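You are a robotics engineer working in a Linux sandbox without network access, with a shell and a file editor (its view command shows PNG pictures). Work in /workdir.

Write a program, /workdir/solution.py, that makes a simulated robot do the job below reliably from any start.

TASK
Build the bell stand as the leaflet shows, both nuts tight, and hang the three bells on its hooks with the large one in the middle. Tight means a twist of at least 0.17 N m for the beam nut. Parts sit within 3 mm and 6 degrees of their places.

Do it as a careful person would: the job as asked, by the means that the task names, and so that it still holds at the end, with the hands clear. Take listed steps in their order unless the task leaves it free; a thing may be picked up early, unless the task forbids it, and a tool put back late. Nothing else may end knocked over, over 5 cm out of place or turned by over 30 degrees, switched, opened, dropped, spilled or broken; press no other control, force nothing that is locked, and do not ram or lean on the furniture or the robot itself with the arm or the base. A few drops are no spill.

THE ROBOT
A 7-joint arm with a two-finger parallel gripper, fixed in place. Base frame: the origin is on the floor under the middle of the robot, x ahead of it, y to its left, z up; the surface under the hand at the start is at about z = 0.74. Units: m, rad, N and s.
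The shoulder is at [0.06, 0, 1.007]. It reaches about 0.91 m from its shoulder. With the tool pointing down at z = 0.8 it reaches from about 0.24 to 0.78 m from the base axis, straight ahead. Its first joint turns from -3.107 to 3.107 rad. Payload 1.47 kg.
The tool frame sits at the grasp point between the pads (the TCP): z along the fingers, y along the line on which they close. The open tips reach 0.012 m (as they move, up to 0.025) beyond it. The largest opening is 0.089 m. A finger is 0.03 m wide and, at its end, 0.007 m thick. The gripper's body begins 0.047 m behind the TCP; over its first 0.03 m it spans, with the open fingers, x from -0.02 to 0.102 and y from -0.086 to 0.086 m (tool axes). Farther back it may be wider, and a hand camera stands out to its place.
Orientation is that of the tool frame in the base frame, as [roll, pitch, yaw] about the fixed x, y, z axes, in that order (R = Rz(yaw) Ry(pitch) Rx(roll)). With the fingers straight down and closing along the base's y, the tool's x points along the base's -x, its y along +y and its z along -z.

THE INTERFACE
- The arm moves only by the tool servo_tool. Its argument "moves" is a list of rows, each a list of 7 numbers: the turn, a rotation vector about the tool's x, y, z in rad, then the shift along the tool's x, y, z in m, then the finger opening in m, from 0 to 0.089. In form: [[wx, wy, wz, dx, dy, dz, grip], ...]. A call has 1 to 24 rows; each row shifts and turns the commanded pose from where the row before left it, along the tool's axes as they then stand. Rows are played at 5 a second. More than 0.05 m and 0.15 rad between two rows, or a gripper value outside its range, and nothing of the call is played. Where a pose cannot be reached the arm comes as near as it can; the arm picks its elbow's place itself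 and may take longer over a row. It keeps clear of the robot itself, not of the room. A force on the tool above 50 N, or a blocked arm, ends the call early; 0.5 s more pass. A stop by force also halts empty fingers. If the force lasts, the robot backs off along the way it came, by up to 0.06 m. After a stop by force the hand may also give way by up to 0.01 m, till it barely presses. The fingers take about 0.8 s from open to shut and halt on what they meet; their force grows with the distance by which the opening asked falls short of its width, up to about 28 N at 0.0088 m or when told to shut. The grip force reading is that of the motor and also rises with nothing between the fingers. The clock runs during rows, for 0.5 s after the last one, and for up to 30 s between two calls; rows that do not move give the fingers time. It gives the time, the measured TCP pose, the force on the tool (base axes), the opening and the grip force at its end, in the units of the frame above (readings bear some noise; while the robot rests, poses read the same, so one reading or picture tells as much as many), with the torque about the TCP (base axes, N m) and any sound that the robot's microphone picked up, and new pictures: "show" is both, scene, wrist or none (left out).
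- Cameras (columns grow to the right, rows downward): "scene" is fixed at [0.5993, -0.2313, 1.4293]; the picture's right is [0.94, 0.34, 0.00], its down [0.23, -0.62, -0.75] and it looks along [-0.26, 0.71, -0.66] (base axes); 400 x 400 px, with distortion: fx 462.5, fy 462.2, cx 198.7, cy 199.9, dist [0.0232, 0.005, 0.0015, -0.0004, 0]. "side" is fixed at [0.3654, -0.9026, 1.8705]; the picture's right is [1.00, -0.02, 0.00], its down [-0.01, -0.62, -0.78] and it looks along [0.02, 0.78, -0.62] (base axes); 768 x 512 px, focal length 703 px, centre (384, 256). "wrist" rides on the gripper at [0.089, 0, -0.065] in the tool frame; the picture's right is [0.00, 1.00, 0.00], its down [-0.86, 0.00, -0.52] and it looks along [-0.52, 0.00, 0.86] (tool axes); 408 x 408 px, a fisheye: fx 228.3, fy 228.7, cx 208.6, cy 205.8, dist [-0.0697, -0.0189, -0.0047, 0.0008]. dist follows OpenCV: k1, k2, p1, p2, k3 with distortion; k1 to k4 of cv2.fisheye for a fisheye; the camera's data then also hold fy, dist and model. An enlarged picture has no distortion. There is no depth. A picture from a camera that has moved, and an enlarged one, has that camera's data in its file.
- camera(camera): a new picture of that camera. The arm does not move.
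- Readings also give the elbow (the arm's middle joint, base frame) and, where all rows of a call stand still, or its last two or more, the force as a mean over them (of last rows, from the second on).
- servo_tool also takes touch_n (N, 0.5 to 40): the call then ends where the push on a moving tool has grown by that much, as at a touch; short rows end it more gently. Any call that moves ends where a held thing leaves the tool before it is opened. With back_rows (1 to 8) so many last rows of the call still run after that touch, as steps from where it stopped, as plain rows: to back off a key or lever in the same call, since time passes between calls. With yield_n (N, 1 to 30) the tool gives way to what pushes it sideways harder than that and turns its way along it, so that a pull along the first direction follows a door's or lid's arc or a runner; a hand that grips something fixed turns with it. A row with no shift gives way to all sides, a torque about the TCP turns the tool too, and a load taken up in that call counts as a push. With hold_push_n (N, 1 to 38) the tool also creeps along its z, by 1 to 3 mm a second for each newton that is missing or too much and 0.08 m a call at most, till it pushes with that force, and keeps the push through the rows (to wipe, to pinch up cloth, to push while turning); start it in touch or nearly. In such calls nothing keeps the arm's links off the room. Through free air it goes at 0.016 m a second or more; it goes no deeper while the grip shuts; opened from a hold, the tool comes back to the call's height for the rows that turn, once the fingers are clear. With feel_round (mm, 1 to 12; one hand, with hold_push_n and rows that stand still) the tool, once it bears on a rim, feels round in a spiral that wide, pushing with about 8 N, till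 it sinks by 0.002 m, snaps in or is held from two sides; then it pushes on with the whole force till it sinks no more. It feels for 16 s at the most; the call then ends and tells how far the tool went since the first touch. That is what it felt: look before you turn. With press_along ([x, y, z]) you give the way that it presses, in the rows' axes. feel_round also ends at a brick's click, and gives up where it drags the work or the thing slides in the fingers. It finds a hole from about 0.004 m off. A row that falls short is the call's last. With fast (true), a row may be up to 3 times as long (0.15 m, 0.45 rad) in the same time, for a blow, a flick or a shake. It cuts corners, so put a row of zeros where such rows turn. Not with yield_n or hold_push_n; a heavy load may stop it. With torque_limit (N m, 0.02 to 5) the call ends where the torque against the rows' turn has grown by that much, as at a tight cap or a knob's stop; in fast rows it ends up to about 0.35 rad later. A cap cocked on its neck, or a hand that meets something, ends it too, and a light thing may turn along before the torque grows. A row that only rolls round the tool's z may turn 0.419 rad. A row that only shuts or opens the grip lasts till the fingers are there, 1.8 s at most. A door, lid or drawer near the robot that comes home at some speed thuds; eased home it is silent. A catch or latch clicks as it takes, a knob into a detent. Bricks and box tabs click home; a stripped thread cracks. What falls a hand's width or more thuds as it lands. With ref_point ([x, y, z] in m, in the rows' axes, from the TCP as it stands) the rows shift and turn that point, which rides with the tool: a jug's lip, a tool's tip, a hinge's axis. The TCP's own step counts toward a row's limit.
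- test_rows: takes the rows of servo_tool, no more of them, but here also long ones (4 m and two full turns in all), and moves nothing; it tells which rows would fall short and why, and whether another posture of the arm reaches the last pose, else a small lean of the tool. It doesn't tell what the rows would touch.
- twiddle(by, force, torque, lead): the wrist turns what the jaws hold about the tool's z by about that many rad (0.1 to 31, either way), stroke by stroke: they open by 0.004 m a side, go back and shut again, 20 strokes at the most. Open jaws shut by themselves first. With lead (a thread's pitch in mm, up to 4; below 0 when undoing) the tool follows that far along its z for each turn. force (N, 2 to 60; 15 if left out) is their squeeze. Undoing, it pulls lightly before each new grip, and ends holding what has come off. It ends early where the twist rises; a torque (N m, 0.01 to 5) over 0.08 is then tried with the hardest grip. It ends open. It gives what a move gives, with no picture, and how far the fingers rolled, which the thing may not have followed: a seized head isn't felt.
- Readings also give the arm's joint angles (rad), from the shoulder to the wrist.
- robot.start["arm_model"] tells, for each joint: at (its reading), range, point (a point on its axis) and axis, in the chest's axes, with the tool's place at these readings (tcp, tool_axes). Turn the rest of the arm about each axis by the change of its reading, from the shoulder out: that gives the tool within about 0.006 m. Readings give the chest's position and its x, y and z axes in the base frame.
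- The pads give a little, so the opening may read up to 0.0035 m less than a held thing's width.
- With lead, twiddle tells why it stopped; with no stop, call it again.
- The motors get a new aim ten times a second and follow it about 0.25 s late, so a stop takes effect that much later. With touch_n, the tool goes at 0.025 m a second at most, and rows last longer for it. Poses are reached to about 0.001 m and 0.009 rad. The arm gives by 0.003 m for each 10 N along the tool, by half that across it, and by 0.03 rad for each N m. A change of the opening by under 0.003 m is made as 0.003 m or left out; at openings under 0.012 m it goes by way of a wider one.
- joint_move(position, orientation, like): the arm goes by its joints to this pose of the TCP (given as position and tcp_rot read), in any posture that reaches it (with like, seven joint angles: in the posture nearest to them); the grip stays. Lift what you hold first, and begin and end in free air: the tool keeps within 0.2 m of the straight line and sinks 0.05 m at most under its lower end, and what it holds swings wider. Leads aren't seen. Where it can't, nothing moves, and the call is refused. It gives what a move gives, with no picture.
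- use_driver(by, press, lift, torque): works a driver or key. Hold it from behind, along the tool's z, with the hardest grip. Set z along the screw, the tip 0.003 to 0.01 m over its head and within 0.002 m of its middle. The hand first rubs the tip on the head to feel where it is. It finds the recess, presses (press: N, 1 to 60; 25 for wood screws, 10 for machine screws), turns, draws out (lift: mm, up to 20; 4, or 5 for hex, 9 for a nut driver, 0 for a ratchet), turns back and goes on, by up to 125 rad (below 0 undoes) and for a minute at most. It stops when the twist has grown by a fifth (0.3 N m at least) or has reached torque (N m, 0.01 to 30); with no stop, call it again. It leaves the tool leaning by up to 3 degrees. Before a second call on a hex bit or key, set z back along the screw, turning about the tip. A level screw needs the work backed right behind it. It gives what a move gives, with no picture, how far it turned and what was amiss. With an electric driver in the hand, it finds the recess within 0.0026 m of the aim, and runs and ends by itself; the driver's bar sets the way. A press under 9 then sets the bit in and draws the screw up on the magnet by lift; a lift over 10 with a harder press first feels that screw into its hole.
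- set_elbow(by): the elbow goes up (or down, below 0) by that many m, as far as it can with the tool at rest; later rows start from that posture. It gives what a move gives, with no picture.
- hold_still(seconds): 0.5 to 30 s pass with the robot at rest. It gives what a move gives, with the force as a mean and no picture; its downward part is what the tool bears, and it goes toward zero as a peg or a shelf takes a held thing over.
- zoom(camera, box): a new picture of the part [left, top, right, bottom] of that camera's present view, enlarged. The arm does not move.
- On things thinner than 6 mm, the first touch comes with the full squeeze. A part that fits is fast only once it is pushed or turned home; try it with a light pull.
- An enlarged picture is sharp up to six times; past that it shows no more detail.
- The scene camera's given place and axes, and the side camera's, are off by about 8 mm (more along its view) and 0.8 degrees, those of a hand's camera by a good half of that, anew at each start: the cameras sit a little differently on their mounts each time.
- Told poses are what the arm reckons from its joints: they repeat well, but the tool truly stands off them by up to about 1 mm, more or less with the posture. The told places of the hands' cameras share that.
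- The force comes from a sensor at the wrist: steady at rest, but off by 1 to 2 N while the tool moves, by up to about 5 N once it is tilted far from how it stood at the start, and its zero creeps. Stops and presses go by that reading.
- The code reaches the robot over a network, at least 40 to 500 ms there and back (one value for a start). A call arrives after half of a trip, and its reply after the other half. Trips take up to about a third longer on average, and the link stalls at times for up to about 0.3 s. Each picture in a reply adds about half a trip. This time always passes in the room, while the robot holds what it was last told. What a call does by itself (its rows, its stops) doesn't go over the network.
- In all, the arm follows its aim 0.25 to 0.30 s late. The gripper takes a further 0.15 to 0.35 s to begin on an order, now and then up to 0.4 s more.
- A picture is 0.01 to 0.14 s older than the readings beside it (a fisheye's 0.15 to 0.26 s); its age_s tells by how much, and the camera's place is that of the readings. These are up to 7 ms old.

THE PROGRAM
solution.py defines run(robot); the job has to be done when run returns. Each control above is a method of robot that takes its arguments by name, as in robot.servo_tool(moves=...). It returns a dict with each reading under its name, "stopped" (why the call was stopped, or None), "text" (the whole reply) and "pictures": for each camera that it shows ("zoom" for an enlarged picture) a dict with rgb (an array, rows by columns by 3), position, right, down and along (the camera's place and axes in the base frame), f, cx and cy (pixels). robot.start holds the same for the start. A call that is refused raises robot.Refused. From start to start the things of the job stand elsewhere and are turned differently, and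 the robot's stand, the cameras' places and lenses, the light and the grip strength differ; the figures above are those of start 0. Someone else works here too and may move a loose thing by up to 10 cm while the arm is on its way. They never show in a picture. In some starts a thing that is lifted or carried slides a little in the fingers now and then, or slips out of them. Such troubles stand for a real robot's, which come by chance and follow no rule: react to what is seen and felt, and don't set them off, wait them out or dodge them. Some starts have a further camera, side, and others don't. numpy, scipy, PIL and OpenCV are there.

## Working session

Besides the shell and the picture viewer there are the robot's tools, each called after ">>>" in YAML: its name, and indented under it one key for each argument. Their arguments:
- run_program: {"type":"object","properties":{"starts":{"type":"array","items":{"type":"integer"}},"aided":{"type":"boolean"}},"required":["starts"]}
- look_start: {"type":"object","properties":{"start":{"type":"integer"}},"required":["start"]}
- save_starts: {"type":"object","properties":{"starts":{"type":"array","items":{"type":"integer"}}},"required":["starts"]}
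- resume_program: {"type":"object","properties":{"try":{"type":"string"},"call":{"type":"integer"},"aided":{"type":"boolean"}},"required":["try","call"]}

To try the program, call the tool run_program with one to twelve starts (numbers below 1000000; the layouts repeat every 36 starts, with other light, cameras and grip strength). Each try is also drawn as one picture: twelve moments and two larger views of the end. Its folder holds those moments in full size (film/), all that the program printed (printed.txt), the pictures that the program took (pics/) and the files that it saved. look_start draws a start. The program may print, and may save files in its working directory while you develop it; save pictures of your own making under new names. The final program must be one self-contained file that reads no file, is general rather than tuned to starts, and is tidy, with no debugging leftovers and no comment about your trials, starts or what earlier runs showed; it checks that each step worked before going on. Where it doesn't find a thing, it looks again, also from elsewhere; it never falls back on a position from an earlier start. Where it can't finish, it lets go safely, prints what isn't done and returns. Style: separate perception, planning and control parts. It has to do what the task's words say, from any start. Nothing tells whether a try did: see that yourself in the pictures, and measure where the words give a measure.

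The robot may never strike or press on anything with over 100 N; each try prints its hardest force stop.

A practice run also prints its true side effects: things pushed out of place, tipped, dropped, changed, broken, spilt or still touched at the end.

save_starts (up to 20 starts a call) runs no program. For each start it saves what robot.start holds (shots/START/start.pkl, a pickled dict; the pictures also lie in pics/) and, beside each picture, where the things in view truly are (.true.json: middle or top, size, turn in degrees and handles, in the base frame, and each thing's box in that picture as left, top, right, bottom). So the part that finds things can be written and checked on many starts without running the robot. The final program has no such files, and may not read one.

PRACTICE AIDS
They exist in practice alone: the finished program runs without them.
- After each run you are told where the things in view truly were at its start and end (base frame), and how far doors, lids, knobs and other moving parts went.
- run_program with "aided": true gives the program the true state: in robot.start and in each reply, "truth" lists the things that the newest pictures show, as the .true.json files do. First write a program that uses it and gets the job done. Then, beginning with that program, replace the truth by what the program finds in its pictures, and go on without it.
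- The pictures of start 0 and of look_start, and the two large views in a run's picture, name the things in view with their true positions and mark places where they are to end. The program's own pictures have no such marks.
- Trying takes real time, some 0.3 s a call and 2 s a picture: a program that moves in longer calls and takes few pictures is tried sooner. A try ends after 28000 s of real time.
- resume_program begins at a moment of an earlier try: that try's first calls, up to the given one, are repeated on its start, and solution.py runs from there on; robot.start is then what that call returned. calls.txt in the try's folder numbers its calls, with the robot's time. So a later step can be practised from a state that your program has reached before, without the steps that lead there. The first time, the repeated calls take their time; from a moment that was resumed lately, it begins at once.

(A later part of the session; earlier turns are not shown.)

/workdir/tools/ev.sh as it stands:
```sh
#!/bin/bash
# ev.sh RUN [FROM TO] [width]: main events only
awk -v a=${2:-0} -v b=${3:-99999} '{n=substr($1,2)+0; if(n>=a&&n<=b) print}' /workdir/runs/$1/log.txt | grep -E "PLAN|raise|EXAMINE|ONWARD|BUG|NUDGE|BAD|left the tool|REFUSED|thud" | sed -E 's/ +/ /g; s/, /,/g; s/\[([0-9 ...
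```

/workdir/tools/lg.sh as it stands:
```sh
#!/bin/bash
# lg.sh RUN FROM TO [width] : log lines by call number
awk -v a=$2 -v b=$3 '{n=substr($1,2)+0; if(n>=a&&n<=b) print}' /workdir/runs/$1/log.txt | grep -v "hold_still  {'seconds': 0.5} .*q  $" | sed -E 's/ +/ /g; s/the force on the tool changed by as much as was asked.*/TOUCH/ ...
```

```bash
cd /workdir; grep -n "^class \|^def \|    def " src/30_perception.py; sed -n '/^class Eyes/,$p' src/30_perception.py
```

```text
11:def picture_pose(picture):
16:class HandCamera:
19:    def __init__(self, start, arm):
32:    def mount(self):
35:    def raw_pixels(self, slopes):
43:    def zoom_box(self, tool, points):
57:class View:
60:    def __init__(self, picture, camera, opening, joints):
87:    def pose(self):
90:    def project(self, points):
96:    def rays(self, pixels):
100:    def hit(self, pixel, height):
105:    def sample(self, image, pixels, outside=0):
112:    def behind_hand(self, points, margin=0.0):
122:    def cover(self, hides, *args):
130:def paint(canvas, pixels, spans, values=None):
139:class Scenery:
142:    def __init__(self, view, scene, parts=None):
155:    def test(self, points):
166:    def off_table(self, points):
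174:    def open_ground(self):
180:def outline(view, shape, pose):
220:def match_edges(scenery, shape, pose, reach):
251:def displaced(prior, change):
256:def resting_prior(shape, pose, slide=15 * MM, height=0.5 * MM):
268:def held_priors(pose, tool):
276:def seated_priors(part, seat):
287:def fit_pose(sceneries, shape, prior, search):
317:def fit_ring(sceneries, shape, prior):
324:def support(matches):
334:def brass_share(scenery, shape, pose):
345:def brass_patches(scenery):
369:def guess_poses(scenery, point, kinds, each=3):
415:def identify(scenery, point, kinds, height_error=0.7 * MM):
435:def edge_evidence(scenery, reach):
464:def sweep(sceneries, shape, spots, count=14):
498:def free_fit(sceneries, part, poses):
522:def calibrate(camera, base, views, matches, table):
531:    def settle(values):
538:    def misses(scaled):
553:def whiteness(views, points, leaflet=None):
567:def find_leaflet(views, table):
590:def find_wall(views, leaflet):
605:class Eyes:
608:    def __init__(self, robot, hand, scene):
612:    def view(self, points=None, margin=0.0):
628:    def size_up(self, views):
645:    def calibrate(self, views):
657:    def scan(self):
689:    def admit(self, part, confirmed):
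702:    def examine(self, views, part, place, radius):
720:    def fit(self, part, priors_in, search, needed=0.65, margin=0.05):
741:    def locate(self, part, search=6 * MM, needed=0.65):
755:    def check_stand(self):
759:    def check_seat(self, part):
768:    def check_grip(self):
class Eyes:
    """Takes pictures with the hand camera and keeps the scene in step with them."""

    def __init__(self, robot, hand, scene):
        self.robot, self.hand, self.scene = robot, hand, scene
        self.camera = HandCamera(robot.start, hand.arm)

    def view(self, points=None, margin=0.0):
        """A new picture: the whole, or a close-up round some points (None if they are outside)."""
        self.hand.settle()
        if points is None:
            picture = self.robot.camera(camera="wrist")["pictures"]["wrist"]
        else:
            around = margin * np.vstack([np.eye(3), -np.eye(3)])
            box = self.camera.zoom_box(self.hand.pose, (points[:, None] + around).reshape(-1, 3))
            if box is None:
                return None
            picture = self.robot.zoom(camera="wrist", box=box)["pictures"]["zoom"]
        view = View(picture, self.camera, self.hand.width, self.hand.joints)
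        if self.scene.held:
            self.scene.held.pose = view.tool @ self.scene.grip
        return view

    def size_up(self, views):
        """Find the leaflet, the wall and, roughly, the base. Returns whether all were found."""
        scene = self.scene
        self.camera.tint = np.median([view.tint for view in views])
        scene.leaflet = find_leaflet(views, scene.table)
        if scene.leaflet is None:
            return False
        scene.wall = find_wall(views, scene.leaflet)
        patches = [(scenery, point, radius) for scenery in (Scenery(view, scene) for view in views)
                   for point, radius in brass_patches(scenery) if radius > 0.07]
        for scenery, point, _ in sorted(patches, key=lambda patch: patch[0].view.project(patch[1])[1]):
            base = identify(scenery, point, ["base"], 6 * MM)
            if base:
                scene.parts = [base]
                return True
        return False

    def calibrate(self, views):
        """Calibrate on views of the base from different sides. Returns whether they served."""
        scene, base = self.scene, self.scene.first("base")
        for search, height in ((20 * MM, 8 * MM), (6 * MM, 2 * MM), (2 * MM, 0.5 * MM)):
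            prior = resting_prior(base.shape, base.pose, height=height)
            fits = [fit_pose([Scenery(view, scene, [])], base.shape, prior, search)[1] for view in views]
            good = [matches[0] for matches in fits if support(matches)[0] > 0.7]
            if len(good) < 4:
                return False
            scene.table = calibrate(self.camera, base, views, good, scene.table)
        return True

    def scan(self):
        """Drop the loose parts that have left their places, and add those that have turned up.

        Returns the places of brass that could not be made out.
        """
        scene, view = self.scene, self.view()
        confirmed, tried, unexplained = [], [], []
        for part in scene.loose():
            visible, brassy = brass_share(Scenery(view, scene, scene.besides(part)), part.shape, part.pose)
            if visible > 0.4 and view.project(part.centre)[1] < 0.55:
                if brassy < 0.75 and not (part.examined and brassy > 0.4):
                    scene.lose(part)
                else:
                    confirmed.append(part)
        while len(tried) < 12:
            patches = [(point, radius) for point, radius in brass_patches(Scenery(view, scene))
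                       if all(np.linalg.norm(point - other) > 0.015 for other in tried)]
            kinds = set(scene.missing()) | {part.kind for part in scene.loose() if part not in confirmed}
            if not patches or not kinds:
                break
            point, radius = patches[0]
            tried.append(point)
            if not scene.missing() and np.linalg.norm(point - view.tool[:3, 3]) > 0.35:
                continue
            close = self.view(point[None], 1.3 * radius + 0.015)
            part = close and identify(Scenery(close, scene), point, sorted(kinds))
            if part and self.admit(part, confirmed):
                confirmed.append(part)
            else:
                unexplained.append(point)
        return unexplained

    def admit(self, part, confirmed):
        """Add a part to the scene, in place of one of its kind that may have been moved."""
        scene = self.scene
        if part.kind not in scene.missing():
            doubtful = [other for other in scene.loose()
                        if other.kind == part.kind and other not in confirmed]
            gone = min(doubtful, key=lambda other: np.linalg.norm(other.centre - part.centre))
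            if np.linalg.norm(gone.centre - part.centre) > 0.16:
                return False
            scene.parts.remove(gone)
        scene.parts.append(part)
        return True

    def examine(self, views, part, place, radius):
        """Fit a part to views from several sides, however it lies round a place.

        Returns the share of its outline that has edges there.
        """
        scene = self.scene
        sceneries = [Scenery(view, scene, scene.besides(part)) for view in views if view]
        if len(sceneries) < 2:
            return 0.0
        poses = sweep(sceneries, part.shape, scene.landing_spots(part.kind, place, radius))
        poses += [scene.seat_pose(seat) @ spin(turn * Z) for seat in scene.open_seats()
                  for turn in (0, np.pi) if seat.kind == part.kind]
        agreement, pose = free_fit(sceneries, part, poses + [part.pose])
        if pose is not None:
            part.pose, part.examined = pose, True
            part.pose = scene.settled(part)
        return agreement

    def fit(self, part, priors_in, search, needed=0.65, margin=0.05):
        """The part's pose in a new close-up, or None if it does not show where it is expected.

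        priors_in gives the likely poses for a view. Small changes are tried first, and a larger
        one has to fit better by a margin; in clutter, where edges match by chance, by more.
        """
        view = self.view(part.points[::10], search + (12 if part is self.scene.held else 4) * MM)
        if view is None:
            return None
        scenery, best = Scenery(view, self.scene, self.scene.besides(part)), None
        priors = priors_in(view)
        for prior, reach in [(priors[0], 1.5 * MM), (priors[0], 5 * MM)] + [(p, search) for p in priors]:
            pose, matches = fit_pose([scenery], part.shape, prior, reach)
            agreement, count = support(matches)
            agreement -= 0.15 * (reach > 1.5 * MM and count < 80)
            if agreement > needed and count > 20 and brass_share(scenery, part.shape, pose)[1] > 0.8:
                best, needed = pose, agreement + margin
            if needed > 0.9 + margin:
                break
        return best

    def locate(self, part, search=6 * MM, needed=0.65):
        """Measure where a part rests. Returns whether it was found."""
        poses, margin = [self.scene.settled(part)], 0.05
        if part.kind == "nut" and not part.upright:  # end on, it looks much the same either way round
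            poses, margin = poses + [spin(np.pi * Z, apply(poses[0], 11.5 * MM * Z)) @ poses[0]], 0.02
        priors = [resting_prior(part.shape, pose) for pose in poses]
        pose = self.fit(part, lambda view: priors, search, needed, margin)
        if pose is not None and part.kind == "base":
            self.scene.move_base(pose)
        if pose is not None:
            part.pose = pose
            part.pose = shift(max(self.scene.table - part.bottom, 0) * Z) @ pose
        return pose is not None

    def check_stand(self):
        """Measure where the stand is. Returns whether it was found."""
        return self.locate(self.scene.whole_stand())

    def check_seat(self, part):
        """Measure a part on the stand. Returns whether it sits as it should."""
        seat = self.scene.seat_pose(part.seat)
        pose = self.fit(part, lambda view: seated_priors(part, seat), 4 * MM)
        if pose is None or not self.scene.is_seated(pose, part.seat):
            return False
        part.pose = seat if part.kind == "pillar" else pose
        return True

    def check_grip(self):
        """Measure how the held part lies in the hand. Returns whether it could be made out."""
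        scene, part = self.scene, self.scene.held
        self.hand.settle()
        part.pose = self.hand.pose @ scene.grip
        pose = self.fit(part, lambda view: held_priors(part.pose, view.tool), 7 * MM, margin=0.1)
        if pose is not None:
            part.pose, scene.grip = pose, scene.grip @ inverse(part.pose) @ pose
        return pose is not None
```

```bash
cd /workdir; tools/ev.sh 030_start80 100 260; tools/lg.sh 030_start80 148 200 230 | grep -v "^\[.*hold_still" | cut -c1-230
```

```text
121 PLAN beam [0.128 0.644 0.761] 4 lean 0 -> beam lean 0 cost 0.9
131 raise the fingers missed the beam
133 PLAN beam [0.128 0.641 0.762] 4 lean 0 -> beam lean 0 cost 2.0
139 PLAN beam [0.247 0.642 0.761] 4 lean 0 -> beam lean 0 cost 0.7
150 ONWARD beam cost 0.7
166 raise the beam has gone past its seat
169 ONWARD beam cost 2.2
179 raise the beam has gone past its seat
182 ONWARD [0.338 0.442 0.739] cost 23.2
195 PLAN beam [0.324 0.436 0.761] 4 lean 0 -> beam lean 0 cost 2.0
201 fit beam BAD [ 0.59 335. ] [0.59,0.59,0.59] moved [-0.2 0.6 -0. ] [-0. -0. -0.] [0.324,0.4369,0.7614] yaw -67.9 tilt 0.0 ERR [21.0,-50.1,-0.6] tru
217 EXAMINE beam 0.13 4 0.99 [0.3033,0.4875,0.7613] yaw -67.8 tilt 0.0 ERR [0.3,0.5,-0.7] true yaw -68.0 tilt 0 rel [150. 99. 22.]
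231 EXAMINE beam 0.02 4 0.97 [0.303,0.4875,0.7613] yaw -67.8 tilt 0.0 ERR [0.0,0.5,-0.7] true yaw -68.0 tilt 0 rel [150. 99. 22.]
231 PLAN beam [0.303 0.487 0.761] 4 lean 30 -> beam lean 30 cost 2.3
259 PLAN nut [0.242 0.538 0.751] 25 lean -30 -> [0.242 0.563 0.739] lean 62 cost 4.6
[148 259s] servo_tool 5 {'touch_n': 12.0} [0.2543,0.6563,0.7973] F [0.5,-0.4,-3.5] T [-0.04,-0.11,0.01] w 0.004 23.6 q 
[150 260s] fit beam held [ 0.93 188.2 ] moved [-1.1 -0.1 -0.4] [ 0.1 -5.6 -0. ] [0.2451,0.6427,0.7824] yaw -30.6 tilt 5.9 ERR [47.1,-27.3,6.4] true yaw -31.0 tilt 6
[150 260s] ONWARD beam cost 0.7 0.0s
[150 260s] LOW [1,1,2,2,3,3,3,3,4,4,4,4,4,4,4,4,7,8,8,8,15,17,17,17,17] 0.5s
[151 263s] servo_tool 6 [0.2808,0.5785,0.8135] F [-0.4,-0.2,-3.6] T [-0.07,-0.24,0.01] w 0.004 23.1 q 
[152 265s] servo_tool 6 [0.3088,0.5001,0.82] F [-0.1,-0.6,-3.6] T [-0.04,-0.21,0.02] w 0.004 23.4 q 
[153 267s] servo_tool 7 [0.3638,0.464,0.8577] F [0.2,-0.7,-3.6] T [-0.03,-0.16,0.01] w 0.004 23.7 q 
[154 270s] servo_tool 13 [0.4838,0.4734,0.9445] F [-0.1,-0.6,-3.7] T [-0.04,-0.21,0.01] w 0.004 24.0 q 
[155 271s] servo_tool 1 [0.4835,0.4732,0.9442] F [-0.1,-0.4,-3.5] T [-0.07,-0.2,0.01] w 0.004 23.1 q 
[158 273s] identify [0.323 0.553 0.759] None
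[158 273s] scan gone [] missing [] 0.3s
[159 273s] fit base [ 0.98 122. ] moved [ 0.2 -0.7 0. ] [-0. 0. -0.1] [0.4823,0.4738,0.8123] yaw 142.3 tilt 0.0 ERR [0.3,0.8,-0.7] true yaw -38.0 tilt 0
[160 273s] fit beam held [ 0.75 99.9 ] [0.75,0.77,0.77,0.7,0.64,0.77,0.72,0.52,0.66,0.64,0.51,0.48,0.7,0.23,0.3] moved [-0.2 0.1 0.6] [-0.2 -0. -0.1] [0.4719,0.4615,0.9292] yaw -37.3 tilt 0.3 ERR [43.9,-32.5,0.2] true yaw -37.0 ti
[161 277s] servo_tool 5 [0.4835,0.4729,0.9272] F [0.2,-0.2,-3.3] T [-0.1,-0.17,0.02] w 0.004 23.3 q 
[163 279s] servo_tool 1 [0.4848,0.4725,0.9255] F [0.1,-0.5,-3.3] T [-0.07,-0.18,0.02] w 0.004 23.3 q 
[164 280s] short 21.7
[165 282s] servo_tool 6 {'touch_n': 5.0} [0.4847,0.4723,0.8993] F [2.0,-1.4,0.5] T [0.15,0.04,-0.05] w 0.004 23.7 q 
[166 283s] raise the beam has gone past its seat
[167 286s] servo_tool 10 {'touch_n': 12.0} [0.4842,0.4727,0.9452] F [0.1,-0.5,-3.6] T [-0.06,-0.18,0.01] w 0.004 23.6 q 
[167 286s] STEP held ['beam']
[169 287s] fit beam held [ 0.76 97. ] [0.76,0.76,0.76,0.69,0.64,0.78,0.66,0.53,0.62,0.62,0.54,0.32,0.73,0.15,0.37] moved [-0.4 0.1 -0. ] [-0.2 -0.8 -0. ] [0.4725,0.4612,0.9301] yaw -37.8 tilt 0.8 ERR [43.5,-32.8,1.1] true yaw -38.
[169 287s] ONWARD beam cost 2.2 0.0s
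[169 287s] LOW [17] 0.4s
[170 289s] servo_tool 1 [0.484,0.4726,0.9452] F [-0.5,0.0,-3.9] T [-0.11,-0.24,0.02] w 0.004 22.4 q 
[173 291s] identify [0.324 0.559 0.759] None
[173 291s] scan gone [] missing [] 0.2s
[174 291s] fit base [ 0.99 122. ] moved [-0.1 0.2 0. ] [0. 0. 0.] [0.4822,0.474,0.8123] yaw 142.3 tilt 0.0 ERR [0.2,1.0,-0.7] true yaw -38.0 tilt 0
[175 291s] fit beam held [ 0.78 97.3 ] [0.78,0.78,0.78,0.72,0.62,0.76,0.71,0.56,0.63,0.64,0.54,0.48,0.72,0.14,0.38] moved [0. 0.1 0.1] [-0.1 -0.1 -0.1] [0.4726,0.4614,0.9303] yaw -37.7 tilt 0.2 ERR [43.6,-32.6,0.3] true yaw -38.0 
[176 294s] servo_tool 5 [0.4842,0.4728,0.927] F [-0.2,-0.6,-3.4] T [-0.06,-0.23,0.01] w 0.004 22.8 q 
[177 296s] short 22.9
[178 298s] servo_tool 6 {'touch_n': 5.0} [0.4847,0.4721,0.8985] F [1.9,-1.2,0.3] T [0.15,0.02,-0.06] w 0.004 23.5 q 
[179 299s] raise the beam has gone past its seat
[180 302s] servo_tool 10 {'touch_n': 12.0} [0.4846,0.4722,0.9448] F [-0.1,-0.4,-3.1] T [-0.08,-0.2,0.01] w 0.004 23.3 q 
[180 302s] STEP held ['beam']
[182 303s] fit beam held [ 0.77 97.7 ] [0.77,0.77,0.77,0.71,0.6,0.76,0.68,0.56,0.65,0.61,0.53,0.45,0.73,0.14,0.41] moved [-0.4 0. 0.1] [-0.1 -0.7 0. ] [0.4729,0.4613,0.9298] yaw -37.7 tilt 0.7 ERR [43.9,-32.7,0.8] true yaw -38.0 t
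[182 303s] ONWARD [0.338 0.442 0.739] cost 23.2 0.2s
[182 303s] LOW [17,17,17,15,6,6,6,4,4,4,4,3,1,1,2] 0.5s
[183 307s] servo_tool 11 [0.3939,0.4617,0.8387] F [-0.1,-0.2,-3.4] T [-0.15,-0.15,0.03] w 0.004 23.3 q 
[184 309s] servo_tool 7 [0.3588,0.4507,0.8061] F [0.2,-0.5,-3.6] T [-0.14,-0.07,0.01] w 0.004 23.3 q 
[185 311s] servo_tool 4 [0.3386,0.4391,0.7961] F [0.0,-0.6,-3.2] T [-0.13,-0.1,0.01] w 0.004 23.3 q 
[188 312s] identify [0.288 0.547 0.759] None
[188 312s] scan gone [] missing [] 0.8s
[189 312s] fit beam held [ 0.89 188. ] [0.89,0.89,0.89,0.9,0.88,0.9,0.91,0.68,0.87,0.88,0.67,0.9,0.89,0.4,0.89] moved [ 0.3 -0.2 -0.8] [ 0.2 -0.3 0.1] [0.323,0.4361,0.7821] yaw -67.9 tilt 0.5 ERR [21.0,-49.9,1.1] true yaw -68.0 ti
[190 315s] servo_tool 1 [0.3392,0.4396,0.7913] F [0.1,-0.5,-3.3] T [-0.14,-0.09,0.01] w 0.004 23.1 q 
[191 317s] servo_tool 4 {'touch_n': 3.0} [0.3397,0.4394,0.7769] F [-0.2,-0.9,-2.1] T [-0.03,-0.07,0.01] w 0.004 23.6 q stopped in row 4: TOUCH
[192 319s] servo_tool 3 [0.3396,0.4395,0.7769] F [-0.01,-0.72,-0.09] T [0.07,-0.01,0.02] w 0.018 0.1 q 
[193 323s] servo_tool 15 {'touch_n': 12.0} [0.3427,0.431,0.8465] F [0.2,-0.8,0.3] T [0.11,0.01,0.01] w 0.018 0.1 q 
[195 324s] fit beam [ 0.78 328. ] [0.78,0.78,0.78] moved [0.8 0.7 0.2] [ 0. -0. -0.] [0.3242,0.4363,0.7615] yaw -67.9 tilt 0.0 ERR [21.2,-50.7,-0.5] true yaw -68.0 tilt 0
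[195 324s] STEP ['beam']
[195 324s] PLAN beam [0.324 0.436 0.761] 4 lean 0 -> beam lean 0 cost 2.0 0.1s
[196 328s] joint_move [0.3397,0.4371,0.8465] F [-0.2,-0.5,0.2] T [0.07,-0.04,0.01] w 0.018 0.0 q [1.04,0.29,-0.06,2.05,0.11,0.77,0.52] 
[197 330s] joint_move [0.3394,0.4433,0.8462] F [-0.1,-0.5,0.5] T [0.07,-0.03,0.02] w 0.018 0.1 q [1.02,0.32,-0.01,1.99,0.01,0.82,2.19] 
[200 332s] identify [0.293 0.557 0.759] None
[200 332s] scan gone [] missing [] 0.5s
```

```bash
cd /workdir; tools/lg.sh 030_start80 121 149 260 | grep -v "^\[.*hold_still" | cut -c1-230; ls runs/030_start80/dbg | grep jpg | awk -F_ '$1>=124 && $1<=161' | tr '\n' ' '; sed -n 100,150p src/20_models.py
```

```text
[121 217s] fit pillar [ 0.98 38.7 ] moved [-0.5 -0.3 0.7] [ 0. -0. 0.] [0.5568,0.4162,0.816] yaw 7.4 tilt 0.1 ERR [-0.2,1.2,0.0] true yaw -36.0 tilt 0
[121 217s] STEP ['beam']
[121 217s] PLAN beam [0.128 0.644 0.761] 4 lean 0 -> beam lean 0 cost 0.9 0.1s
[122 219s] servo_tool 3 [0.5601,0.3819,0.9256] F [0.47,-0.54,0.51] T [0.02,0.06,0.04] w 0.018 0.1 q [0.17,0.47,0.41,1.7,0.39,0.84,-1.41] 
[123 222s] joint_move [0.3438,0.5282,0.963] F [0.3,-0.6,0.3] T [0.07,0.03,0.01] w 0.018 0.1 q [0.76,0.39,0.28,1.6,0.16,1.08,-1.16] 
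[124 224s] joint_move [0.1198,0.5611,1.0164] F [-0.1,-0.6,0.1] T [0.09,0.0,0.01] w 0.018 0.0 q [1.35,0.3,0.14,1.51,-0.05,1.33,-0.92] 
[125 226s] joint_move [0.1388,0.656,0.8464] F [0.1,-0.5,0.1] T [0.06,0.0,0.01] w 0.018 0.1 q [1.35,0.78,0.15,1.26,-0.12,1.1,-0.91] 
[127 227s] scan gone [] missing [] 0.1s
[128 227s] fit beam [ 0.99 342. ] moved [ 0.3 -3.3 0.4] [-0. -0. -0.] [0.1283,0.6405,0.7617] yaw -41.8 tilt 0.0 ERR [0.3,0.5,-0.3] true yaw -42.0 tilt 0
[129 229s] servo_tool 2 [0.1389,0.6522,0.8221] F [0.2,-0.5,0.1] T [0.08,0.02,0.01] w 0.018 0.0 q 
[130 232s] servo_tool 10 {'touch_n': 4.0} [0.1387,0.653,0.7772] F [0.2,-0.5,0.1] T [0.07,0.03,0.01] w 0.018 0.0 q 
[131 234s] servo_tool 3 [0.1387,0.6531,0.7773] F [0.24,-0.46,0.15] T [0.06,0.04,0.01] w 0.0 20.2 q 
[131 234s] raise the fingers missed the beam
[133 238s] servo_tool 15 {'touch_n': 12.0} [0.1385,0.6528,0.8485] F [0.1,-0.5,0.1] T [0.07,0.01,0.01] w 0.0 19.9 q 
[133 238s] STEP ['beam']
[133 238s] PLAN beam [0.128 0.641 0.762] 4 lean 0 -> beam lean 0 cost 2.0 0.1s
[134 240s] joint_move [0.1385,0.6527,0.8467] F [0.1,-0.4,0.0] T [0.06,0.0,0.01] w 0.0 20.0 q [1.34,0.77,0.17,1.28,-0.13,1.1,-0.9] 
[135 241s] servo_tool 3 [0.1385,0.6526,0.8467] F [0.07,-0.38,0.03] T [0.03,-0.01,0.01] w 0.018 0.1 q 
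[138 242s] identify [0.16 0.705 0.759] ('beam','[0.2467,0.6417,0.7613] yaw -30.5 tilt 0.0 ERR [47.7,-28.3,-0.7] true yaw -30.0 tilt 0',array([ 0.92,128. ]))
[139 242s] identify [0.127 0.727 0.759] None
[139 242s] scan gone [('beam',array([0.128,0.641,0.762]))] missing [] 3.1s
[139 242s] STEP ['beam']
[139 242s] STEP ['beam']
[139 242s] PLAN beam [0.247 0.642 0.761] 4 lean 0 -> beam lean 0 cost 0.7 0.1s
[140 248s] joint_move [0.2543,0.6559,0.8459] F [-0.1,-0.2,0.4] T [0.03,-0.01,0.01] w 0.018 0.1 q [1.28,0.9,0.01,1.06,-0.01,1.19,-1.32] 
[143 249s] identify [0.149 0.713 0.759] None
[143 249s] scan gone [] missing [] 1.0s
[144 249s] fit beam [ 0.8 347. ] [0.8,0.8,0.8] moved [-0.7 0.5 0.2] [ 0. 0. -0.] [0.2459,0.6422,0.7615] yaw -30.6 tilt 0.0 ERR [46.9,-27.8,-0.5] true yaw -30.0 tilt 0
[145 252s] servo_tool 2 [0.2541,0.656,0.8222] F [0.0,-0.4,0.3] T [0.06,0.0,0.02] w 0.018 0.0 q 
[146 255s] servo_tool 10 {'touch_n': 4.0} [0.2538,0.656,0.7771] F [0.1,-0.4,0.2] T [0.06,0.01,0.02] w 0.018 0.1 q 
[147 257s] servo_tool 3 [0.2538,0.656,0.7773] F [0.04,-0.46,0.28] T [0.08,0.0,0.01] w 0.004 23.4 q 
[147 257s] STEP held ['beam']
[148 259s] servo_tool 5 {'touch_n': 12.0} [0.2543,0.6563,0.7973] F [0.5,-0.4,-3.5] T [-0.04,-0.11,0.01] w 0.004 23.6 q 
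0127_scan.jpg 0128_fitbeam.jpg 0138_idbeam.jpg 0139_idnone.jpg 0139_scan.jpg 0143_idnone.jpg 0143_scan.jpg 0144_fitbeam.jpg 0150_fitbeam.jpg 0158_idnone.jpg 0158_scan.jpg 0159_fitbase.jpg 0160_fitbeam.jpg 

class Shape:
    """A part as a union of convex pieces (in mm), with z up when it stands.

    rests lists the ways it can lie on a table: (tip angle about y, roll about its own z
    before that, the turn about the vertical after which it looks the same, search step);
    leans are those in which it needs a prop. The pieces of its head also show in front of its
    body. Flat upright sides mirror the dark table: those below the height skirt are left out
    of the pieces, and the rim of those that end at the height faint is not looked for.
    """

    def __init__(self, body, rests, leans=(), head=(), skirt=-1.0, faint=-1.0, points=None):
        pieces = self.pieces = [*body, *head]
        self.vertices, self.skirt, self.faint = np.vstack(pieces) * MM, skirt, faint
        ends = np.cumsum([0] + [len(piece) for piece in pieces])
        self.spans, self.head_start = list(zip(ends, ends[1:])), ends[len(body)]
        self.points = surface_points([piece * MM for piece in pieces]) if points is None else points
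        self.centre = (self.vertices.min(0) + self.vertices.max(0)) / 2
        self.radius = np.linalg.norm(self.vertices - self.centre, axis=1).max()
        self.turned, self.tips = rests[0][2] == 1, [rest[0] * DEG for rest in rests]
        self.rests, self.leans = (list(self.poses(ways)) for ways in (rests, leans))

    def poses(self, ways):
        for tip, roll, period, step in ways:
            pose = spin(tip * DEG * Y) @ spin(roll * DEG * Z)
            drop = apply(pose, self.vertices)[:, 2].min() if tip else 0.0
            pose = shift(-apply(pose, self.centre) * (1, 1, 0) - drop * Z) @ pose
            yield from (spin(a * DEG * Z) @ pose for a in range(0, period, step))


SHAPES = {
    "base": Shape(base_pieces(), [(0, 0, 180, 4)], skirt=PLATE_TOP + 0.1 * MM),
    "beam": Shape(beam_pieces(), [(0, 0, 360, 4), (90, -90, 360, 5), (138, 90, 360, 5)], faint=0.0),
    "pillar": Shape(lathe([(13.5, 0), (13.5, 5), (9, 9), (9.5, 11), (6.8, 15), (10.4, 24),
                           (10.4, 54), (6.7, 84.5), (8.9, 90), (6.4, 93.3), (9.5, 99.6), (9.5, 104)]),
                    [(0, 0, 1, 1), (92.3, 0, 360, 8)],
                    [(14, 0, 360, 45), (28, 0, 360, 20), (50, 0, 360, 12), (72, 0, 360, 10)]),
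    "nut": Shape(lathe([(9, 0), (9, 3), (12.5, 5.3), (12.3, 17), (8.9, 20.4), (4.3, 23.9)]),
                 [(0, 0, 1, 1), (92, 0, 360, 12), (123, 0, 360, 12), (57, 0, 360, 15)],
                 [(28, 0, 360, 30), (150, 0, 360, 30)],
                 lathe([(4.3, 23.9), (4.8, 28.3), (0.5, 34)])),
    "small bell": bell([(20, 0), (20, 3), (16, 6.5), (13.2, 26.3), (11.6, 31), (10.3, 32.8),
                        (5, 35.5)], "small bell"),
    "large bell": bell([(26, 0), (26, 3), (21.3, 8.5), (17.2, 34.1), (14.9, 41), (13, 43.2),
                        (6, 46.1)], "large bell"),
}


class Part:
    """One thing of the kit: loose, held, or in its seat on the stand."""
```

```bash
cd /workdir; d=runs/030_start80/dbg; python3 tools/mont.py tmp/m1.png 3 1.2 $d/0139_scan.jpg $d/0138_idbeam.jpg $d/0143_scan.jpg $d/0144_fitbeam.jpg $d/0150_fitbeam.jpg $d/0160_fitbeam.jpg; sed -n 55,99p src/20_models.py; sed -n '/^def brass_share/,/^def edge_evidence/p' src/30_perception.py
```

```text
    """Of the plate only the top is modelled: its dark sides do not show against the table."""
    pieces = slab(*PLATE_HALVES / MM, 10, PLATE_TOP / MM - 0.2, PLATE_TOP / MM)
    pieces += lathe([(28, 12), (28, 13.5), (4, 20)])
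    for x in (-ROD_OFFSET / MM, ROD_OFFSET / MM):
        pieces += slab(14, 14, 0.5, PLATE_TOP / MM, BLOCK_TOP / MM, x)
        pieces += lathe([(2.9, z) for z in np.linspace(24, 144.5, 5)] + [(1.8, 146)], x, 16)
    return pieces


def beam_pieces():
    pieces = [piece for x in (-73, 0, 73) for piece in slab(37, 8.9, 6.2, 0, 9.7, x)]
    pieces += slab(80, 8.9, 0.1, 0, 9.7) + crest([(-7.2, 34.3), (7.2, 34.3), (0, 43.9)])
    a = np.linspace(0, np.pi, 13)
    for x, z, r in [(0, 21, 15), (22, 12.9, 11), (38, 12.5, 8.3), (49.7, 11.5, 6.7)]:
        for centre in {x, -x}:
            arc = list(zip(centre + r * np.cos(a), z + r * np.sin(a)))
            pieces += crest(arc + [(centre - r, 9.7), (centre + r, 9.7)])
    hook = [(-9, 6.5), (-23.2, 2.9), (-31, 2.8), (-35.7, 5.7), (-38.5, 7.9)]
    for x in (-HOOK_SPACING / MM, 0, HOOK_SPACING / MM):
        pieces += wire([(x, y, z) for y, z in hook], X) + ball(np.array([x, *hook[-1]]), 2.7)
    return pieces


def bell(profile, kind):
    a = np.linspace(0, 2 * np.pi, 24, endpoint=False)
    ring = RING_RADIUS * np.column_stack([np.cos(a), 0 * a, np.sin(a)]) + RING_HEIGHT[kind] * Z
    rests = [(0, 0, 180, 15), (106, 90, 360, 15), (105, 45, 360, 15), (105, -45, 360, 15),
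             (100, 0, 360, 15)]
    leans = [(tip, 45, 360, 20) for tip in (20, 45, 80, 125)]
    return Shape(lathe(profile), rests, leans, wire(ring / MM, Y, closed=True))


def surface_points(pieces, spacing=3.5 * MM):
    """Evenly spread points on a set of convex pieces."""
    points = []
    for piece in pieces:
        triangles = piece[ConvexHull(piece).simplices]
        steps = np.ceil(np.linalg.norm(np.ptp(triangles, axis=1), axis=1) / spacing).astype(int)
        for n in np.unique(steps):
            mix = np.array([(i, j, n - i - j) for i in range(n + 1) for j in range(n + 1 - i)]) / n
            points.append((mix @ triangles[steps == n]).reshape(-1, 3))
    points = np.vstack(points)
    outermost_first = points[np.argsort(-np.linalg.norm(points - points.mean(0), axis=1))]
    cells = np.round(outermost_first / spacing).astype(int)
    return outermost_first[np.unique(cells, axis=0, return_index=True)[1]]
def brass_share(scenery, shape, pose):
    """How much of a shape is in sight, and how much of that looks like brass."""
    points = apply(pose, shape.points)
    seen = scenery.test(points)[0]
    if not seen.any():
        return 0.0, 0.0
    view = scenery.view
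    brass = cv2.dilate(view.image[..., 3], np.ones((3, 3)))
    return seen.mean(), (view.sample(brass, view.project(points[seen])[0]) > 0.35).mean()


def brass_patches(scenery):
    """Brass on the dark table that no known part explains, as (point, radius), largest first."""
    view, table = scenery.view, scenery.scene.table
    ground = scenery.open_ground & (cv2.erode(scenery.depth, np.ones((5, 5))) > 8)
    yellow = (view.yellow > 0.085) & ground
    brass = cv2.morphologyEx((yellow | (view.glaring & ground)).astype(np.uint8),
                             cv2.MORPH_CLOSE, np.ones((5, 5)))
    count, labels, stats, centres = cv2.connectedComponentsWithStats(brass)
    patches = []
    for k in range(1, count):
        point = view.hit(centres[k], table + 0.02)
        metres = view.project(point)[1] / view.focal
        area = stats[k, cv2.CC_STAT_AREA] * metres ** 2
        if area < 150 * MM ** 2 or np.linalg.norm(point[:2]) > 1.05 or metres > 2.3 * MM:
            continue
        patch = (labels == k).astype(np.uint8)
        rim = (cv2.dilate(patch, np.ones((9, 9))) > cv2.dilate(patch, np.ones((5, 5)))) & ground
        if rim.any() and (view.light[rim] < 1.6).mean() > 0.5:
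            radius = np.linalg.norm(np.argwhere(patch)[:, ::-1] - centres[k], axis=1).max() * metres
            if radius < 0.3 and view.light[patch > 0].max() > 1.8 and yellow[patch > 0].mean() > 0.1:
                patches.append((area, point, radius))
    return [patch[1:] for patch in sorted(patches, key=lambda patch: -patch[0])]


def guess_poses(scenery, point, kinds, each=3):
    """For each kind, the resting poses whose silhouettes best cover the brass round a point."""
    view, table = scenery.view, scenery.scene.table
    pixel, depth = view.project(point)
    scale = min(1.0, depth / view.focal / (0.9 * MM))
    ground = scenery.open_ground.astype(np.float32)
    brass = view.image[..., 3] * ground * ((view.yellow > 0.03) | view.glaring)
    ground, brass = (cv2.resize(image.astype(np.float32), None, fx=scale, fy=scale,
                                interpolation=cv2.INTER_AREA) for image in (ground, brass))
    count, labels = cv2.connectedComponents((cv2.dilate(brass, np.ones((3, 3))) > 0.5).astype(np.uint8))
    if count < 2:
        return []
    cells = np.argwhere(labels)
    nearness = np.exp(-((cells[:, ::-1] - pixel * scale) ** 2).sum(1) / (2 * 15 ** 2))
    brass = brass * (labels == np.bincount(labels[labels > 0], nearness + 1e-9).argmax())
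    area, pad = brass.sum(), 40
    ground, brass = (np.pad(image, pad) for image in (ground, brass))
    guesses = []
    for kind in kinds:
        shape, scored = SHAPES[kind], []
        for rest in shape.rests:
            height = apply(rest, shape.points.mean(0))
            middle = view.hit(pixel, table + height[2])
            pose = shift(middle - height) @ rest
            pixels = view.project(apply(pose, shape.vertices))[0] * scale
            low = pixels.min(0) - 1
            size = (pixels.max(0) + 2 - low).astype(int)[::-1]
            if (size >= brass.shape).any():
                continue
            mask = paint(np.zeros(size, np.float32), pixels - low, shape.spans)
            if not 0.15 * area < mask.sum() < 2.5 * area:
                continue
            covered, visible = (cv2.matchTemplate(image, mask, cv2.TM_CCORR) for image in (brass, ground))
            overlap = covered / (area + 2 * (visible - covered) + 0.3 * (mask.sum() - visible))
            _, score, _, corner = cv2.minMaxLoc(overlap)
            moved = view.hit(pixel + (np.array(corner) - pad - low) / scale, middle[2])
            scored.append((score, shift(moved - middle) @ pose))
        chosen = []
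        for score, pose in sorted(scored, key=lambda entry: -entry[0]):
            if len(chosen) < each and all(np.linalg.norm(turn_between(pose, other)) > 28 * DEG
                                          for _, _, other in chosen):
                chosen.append((score, kind, pose))
        guesses += chosen
    return sorted(guesses, key=lambda guess: -guess[0])


def identify(scenery, point, kinds, height_error=0.7 * MM):
    """The part that best explains the brass round a point, or None."""
    guesses = guess_poses(scenery, point, kinds)
    best, best_merit = None, 0.0
    for overlap, kind, pose in guesses[:8]:
        if overlap < 0.55 * guesses[0][0]:
            break
        shape = SHAPES[kind]
        prior = resting_prior(shape, pose, height=height_error)
        pose, matches = fit_pose([scenery], shape, prior, 4 * MM + 2 * height_error)
        if kind in BELLS and support(matches)[0] > 0.55:
            pose, matches = fit_ring([scenery], shape, resting_prior(shape, pose))
        agreement, count = support(matches)
        visible, brassy = brass_share(scenery, shape, pose)
        merit = agreement ** 2 * overlap
        if agreement > 0.74 and count > 25 and visible > 0.55 and brassy > 0.85 and merit > best_merit:
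            best, best_merit = Part(kind, pose), merit
    return best


def edge_evidence(scenery, reach):
```

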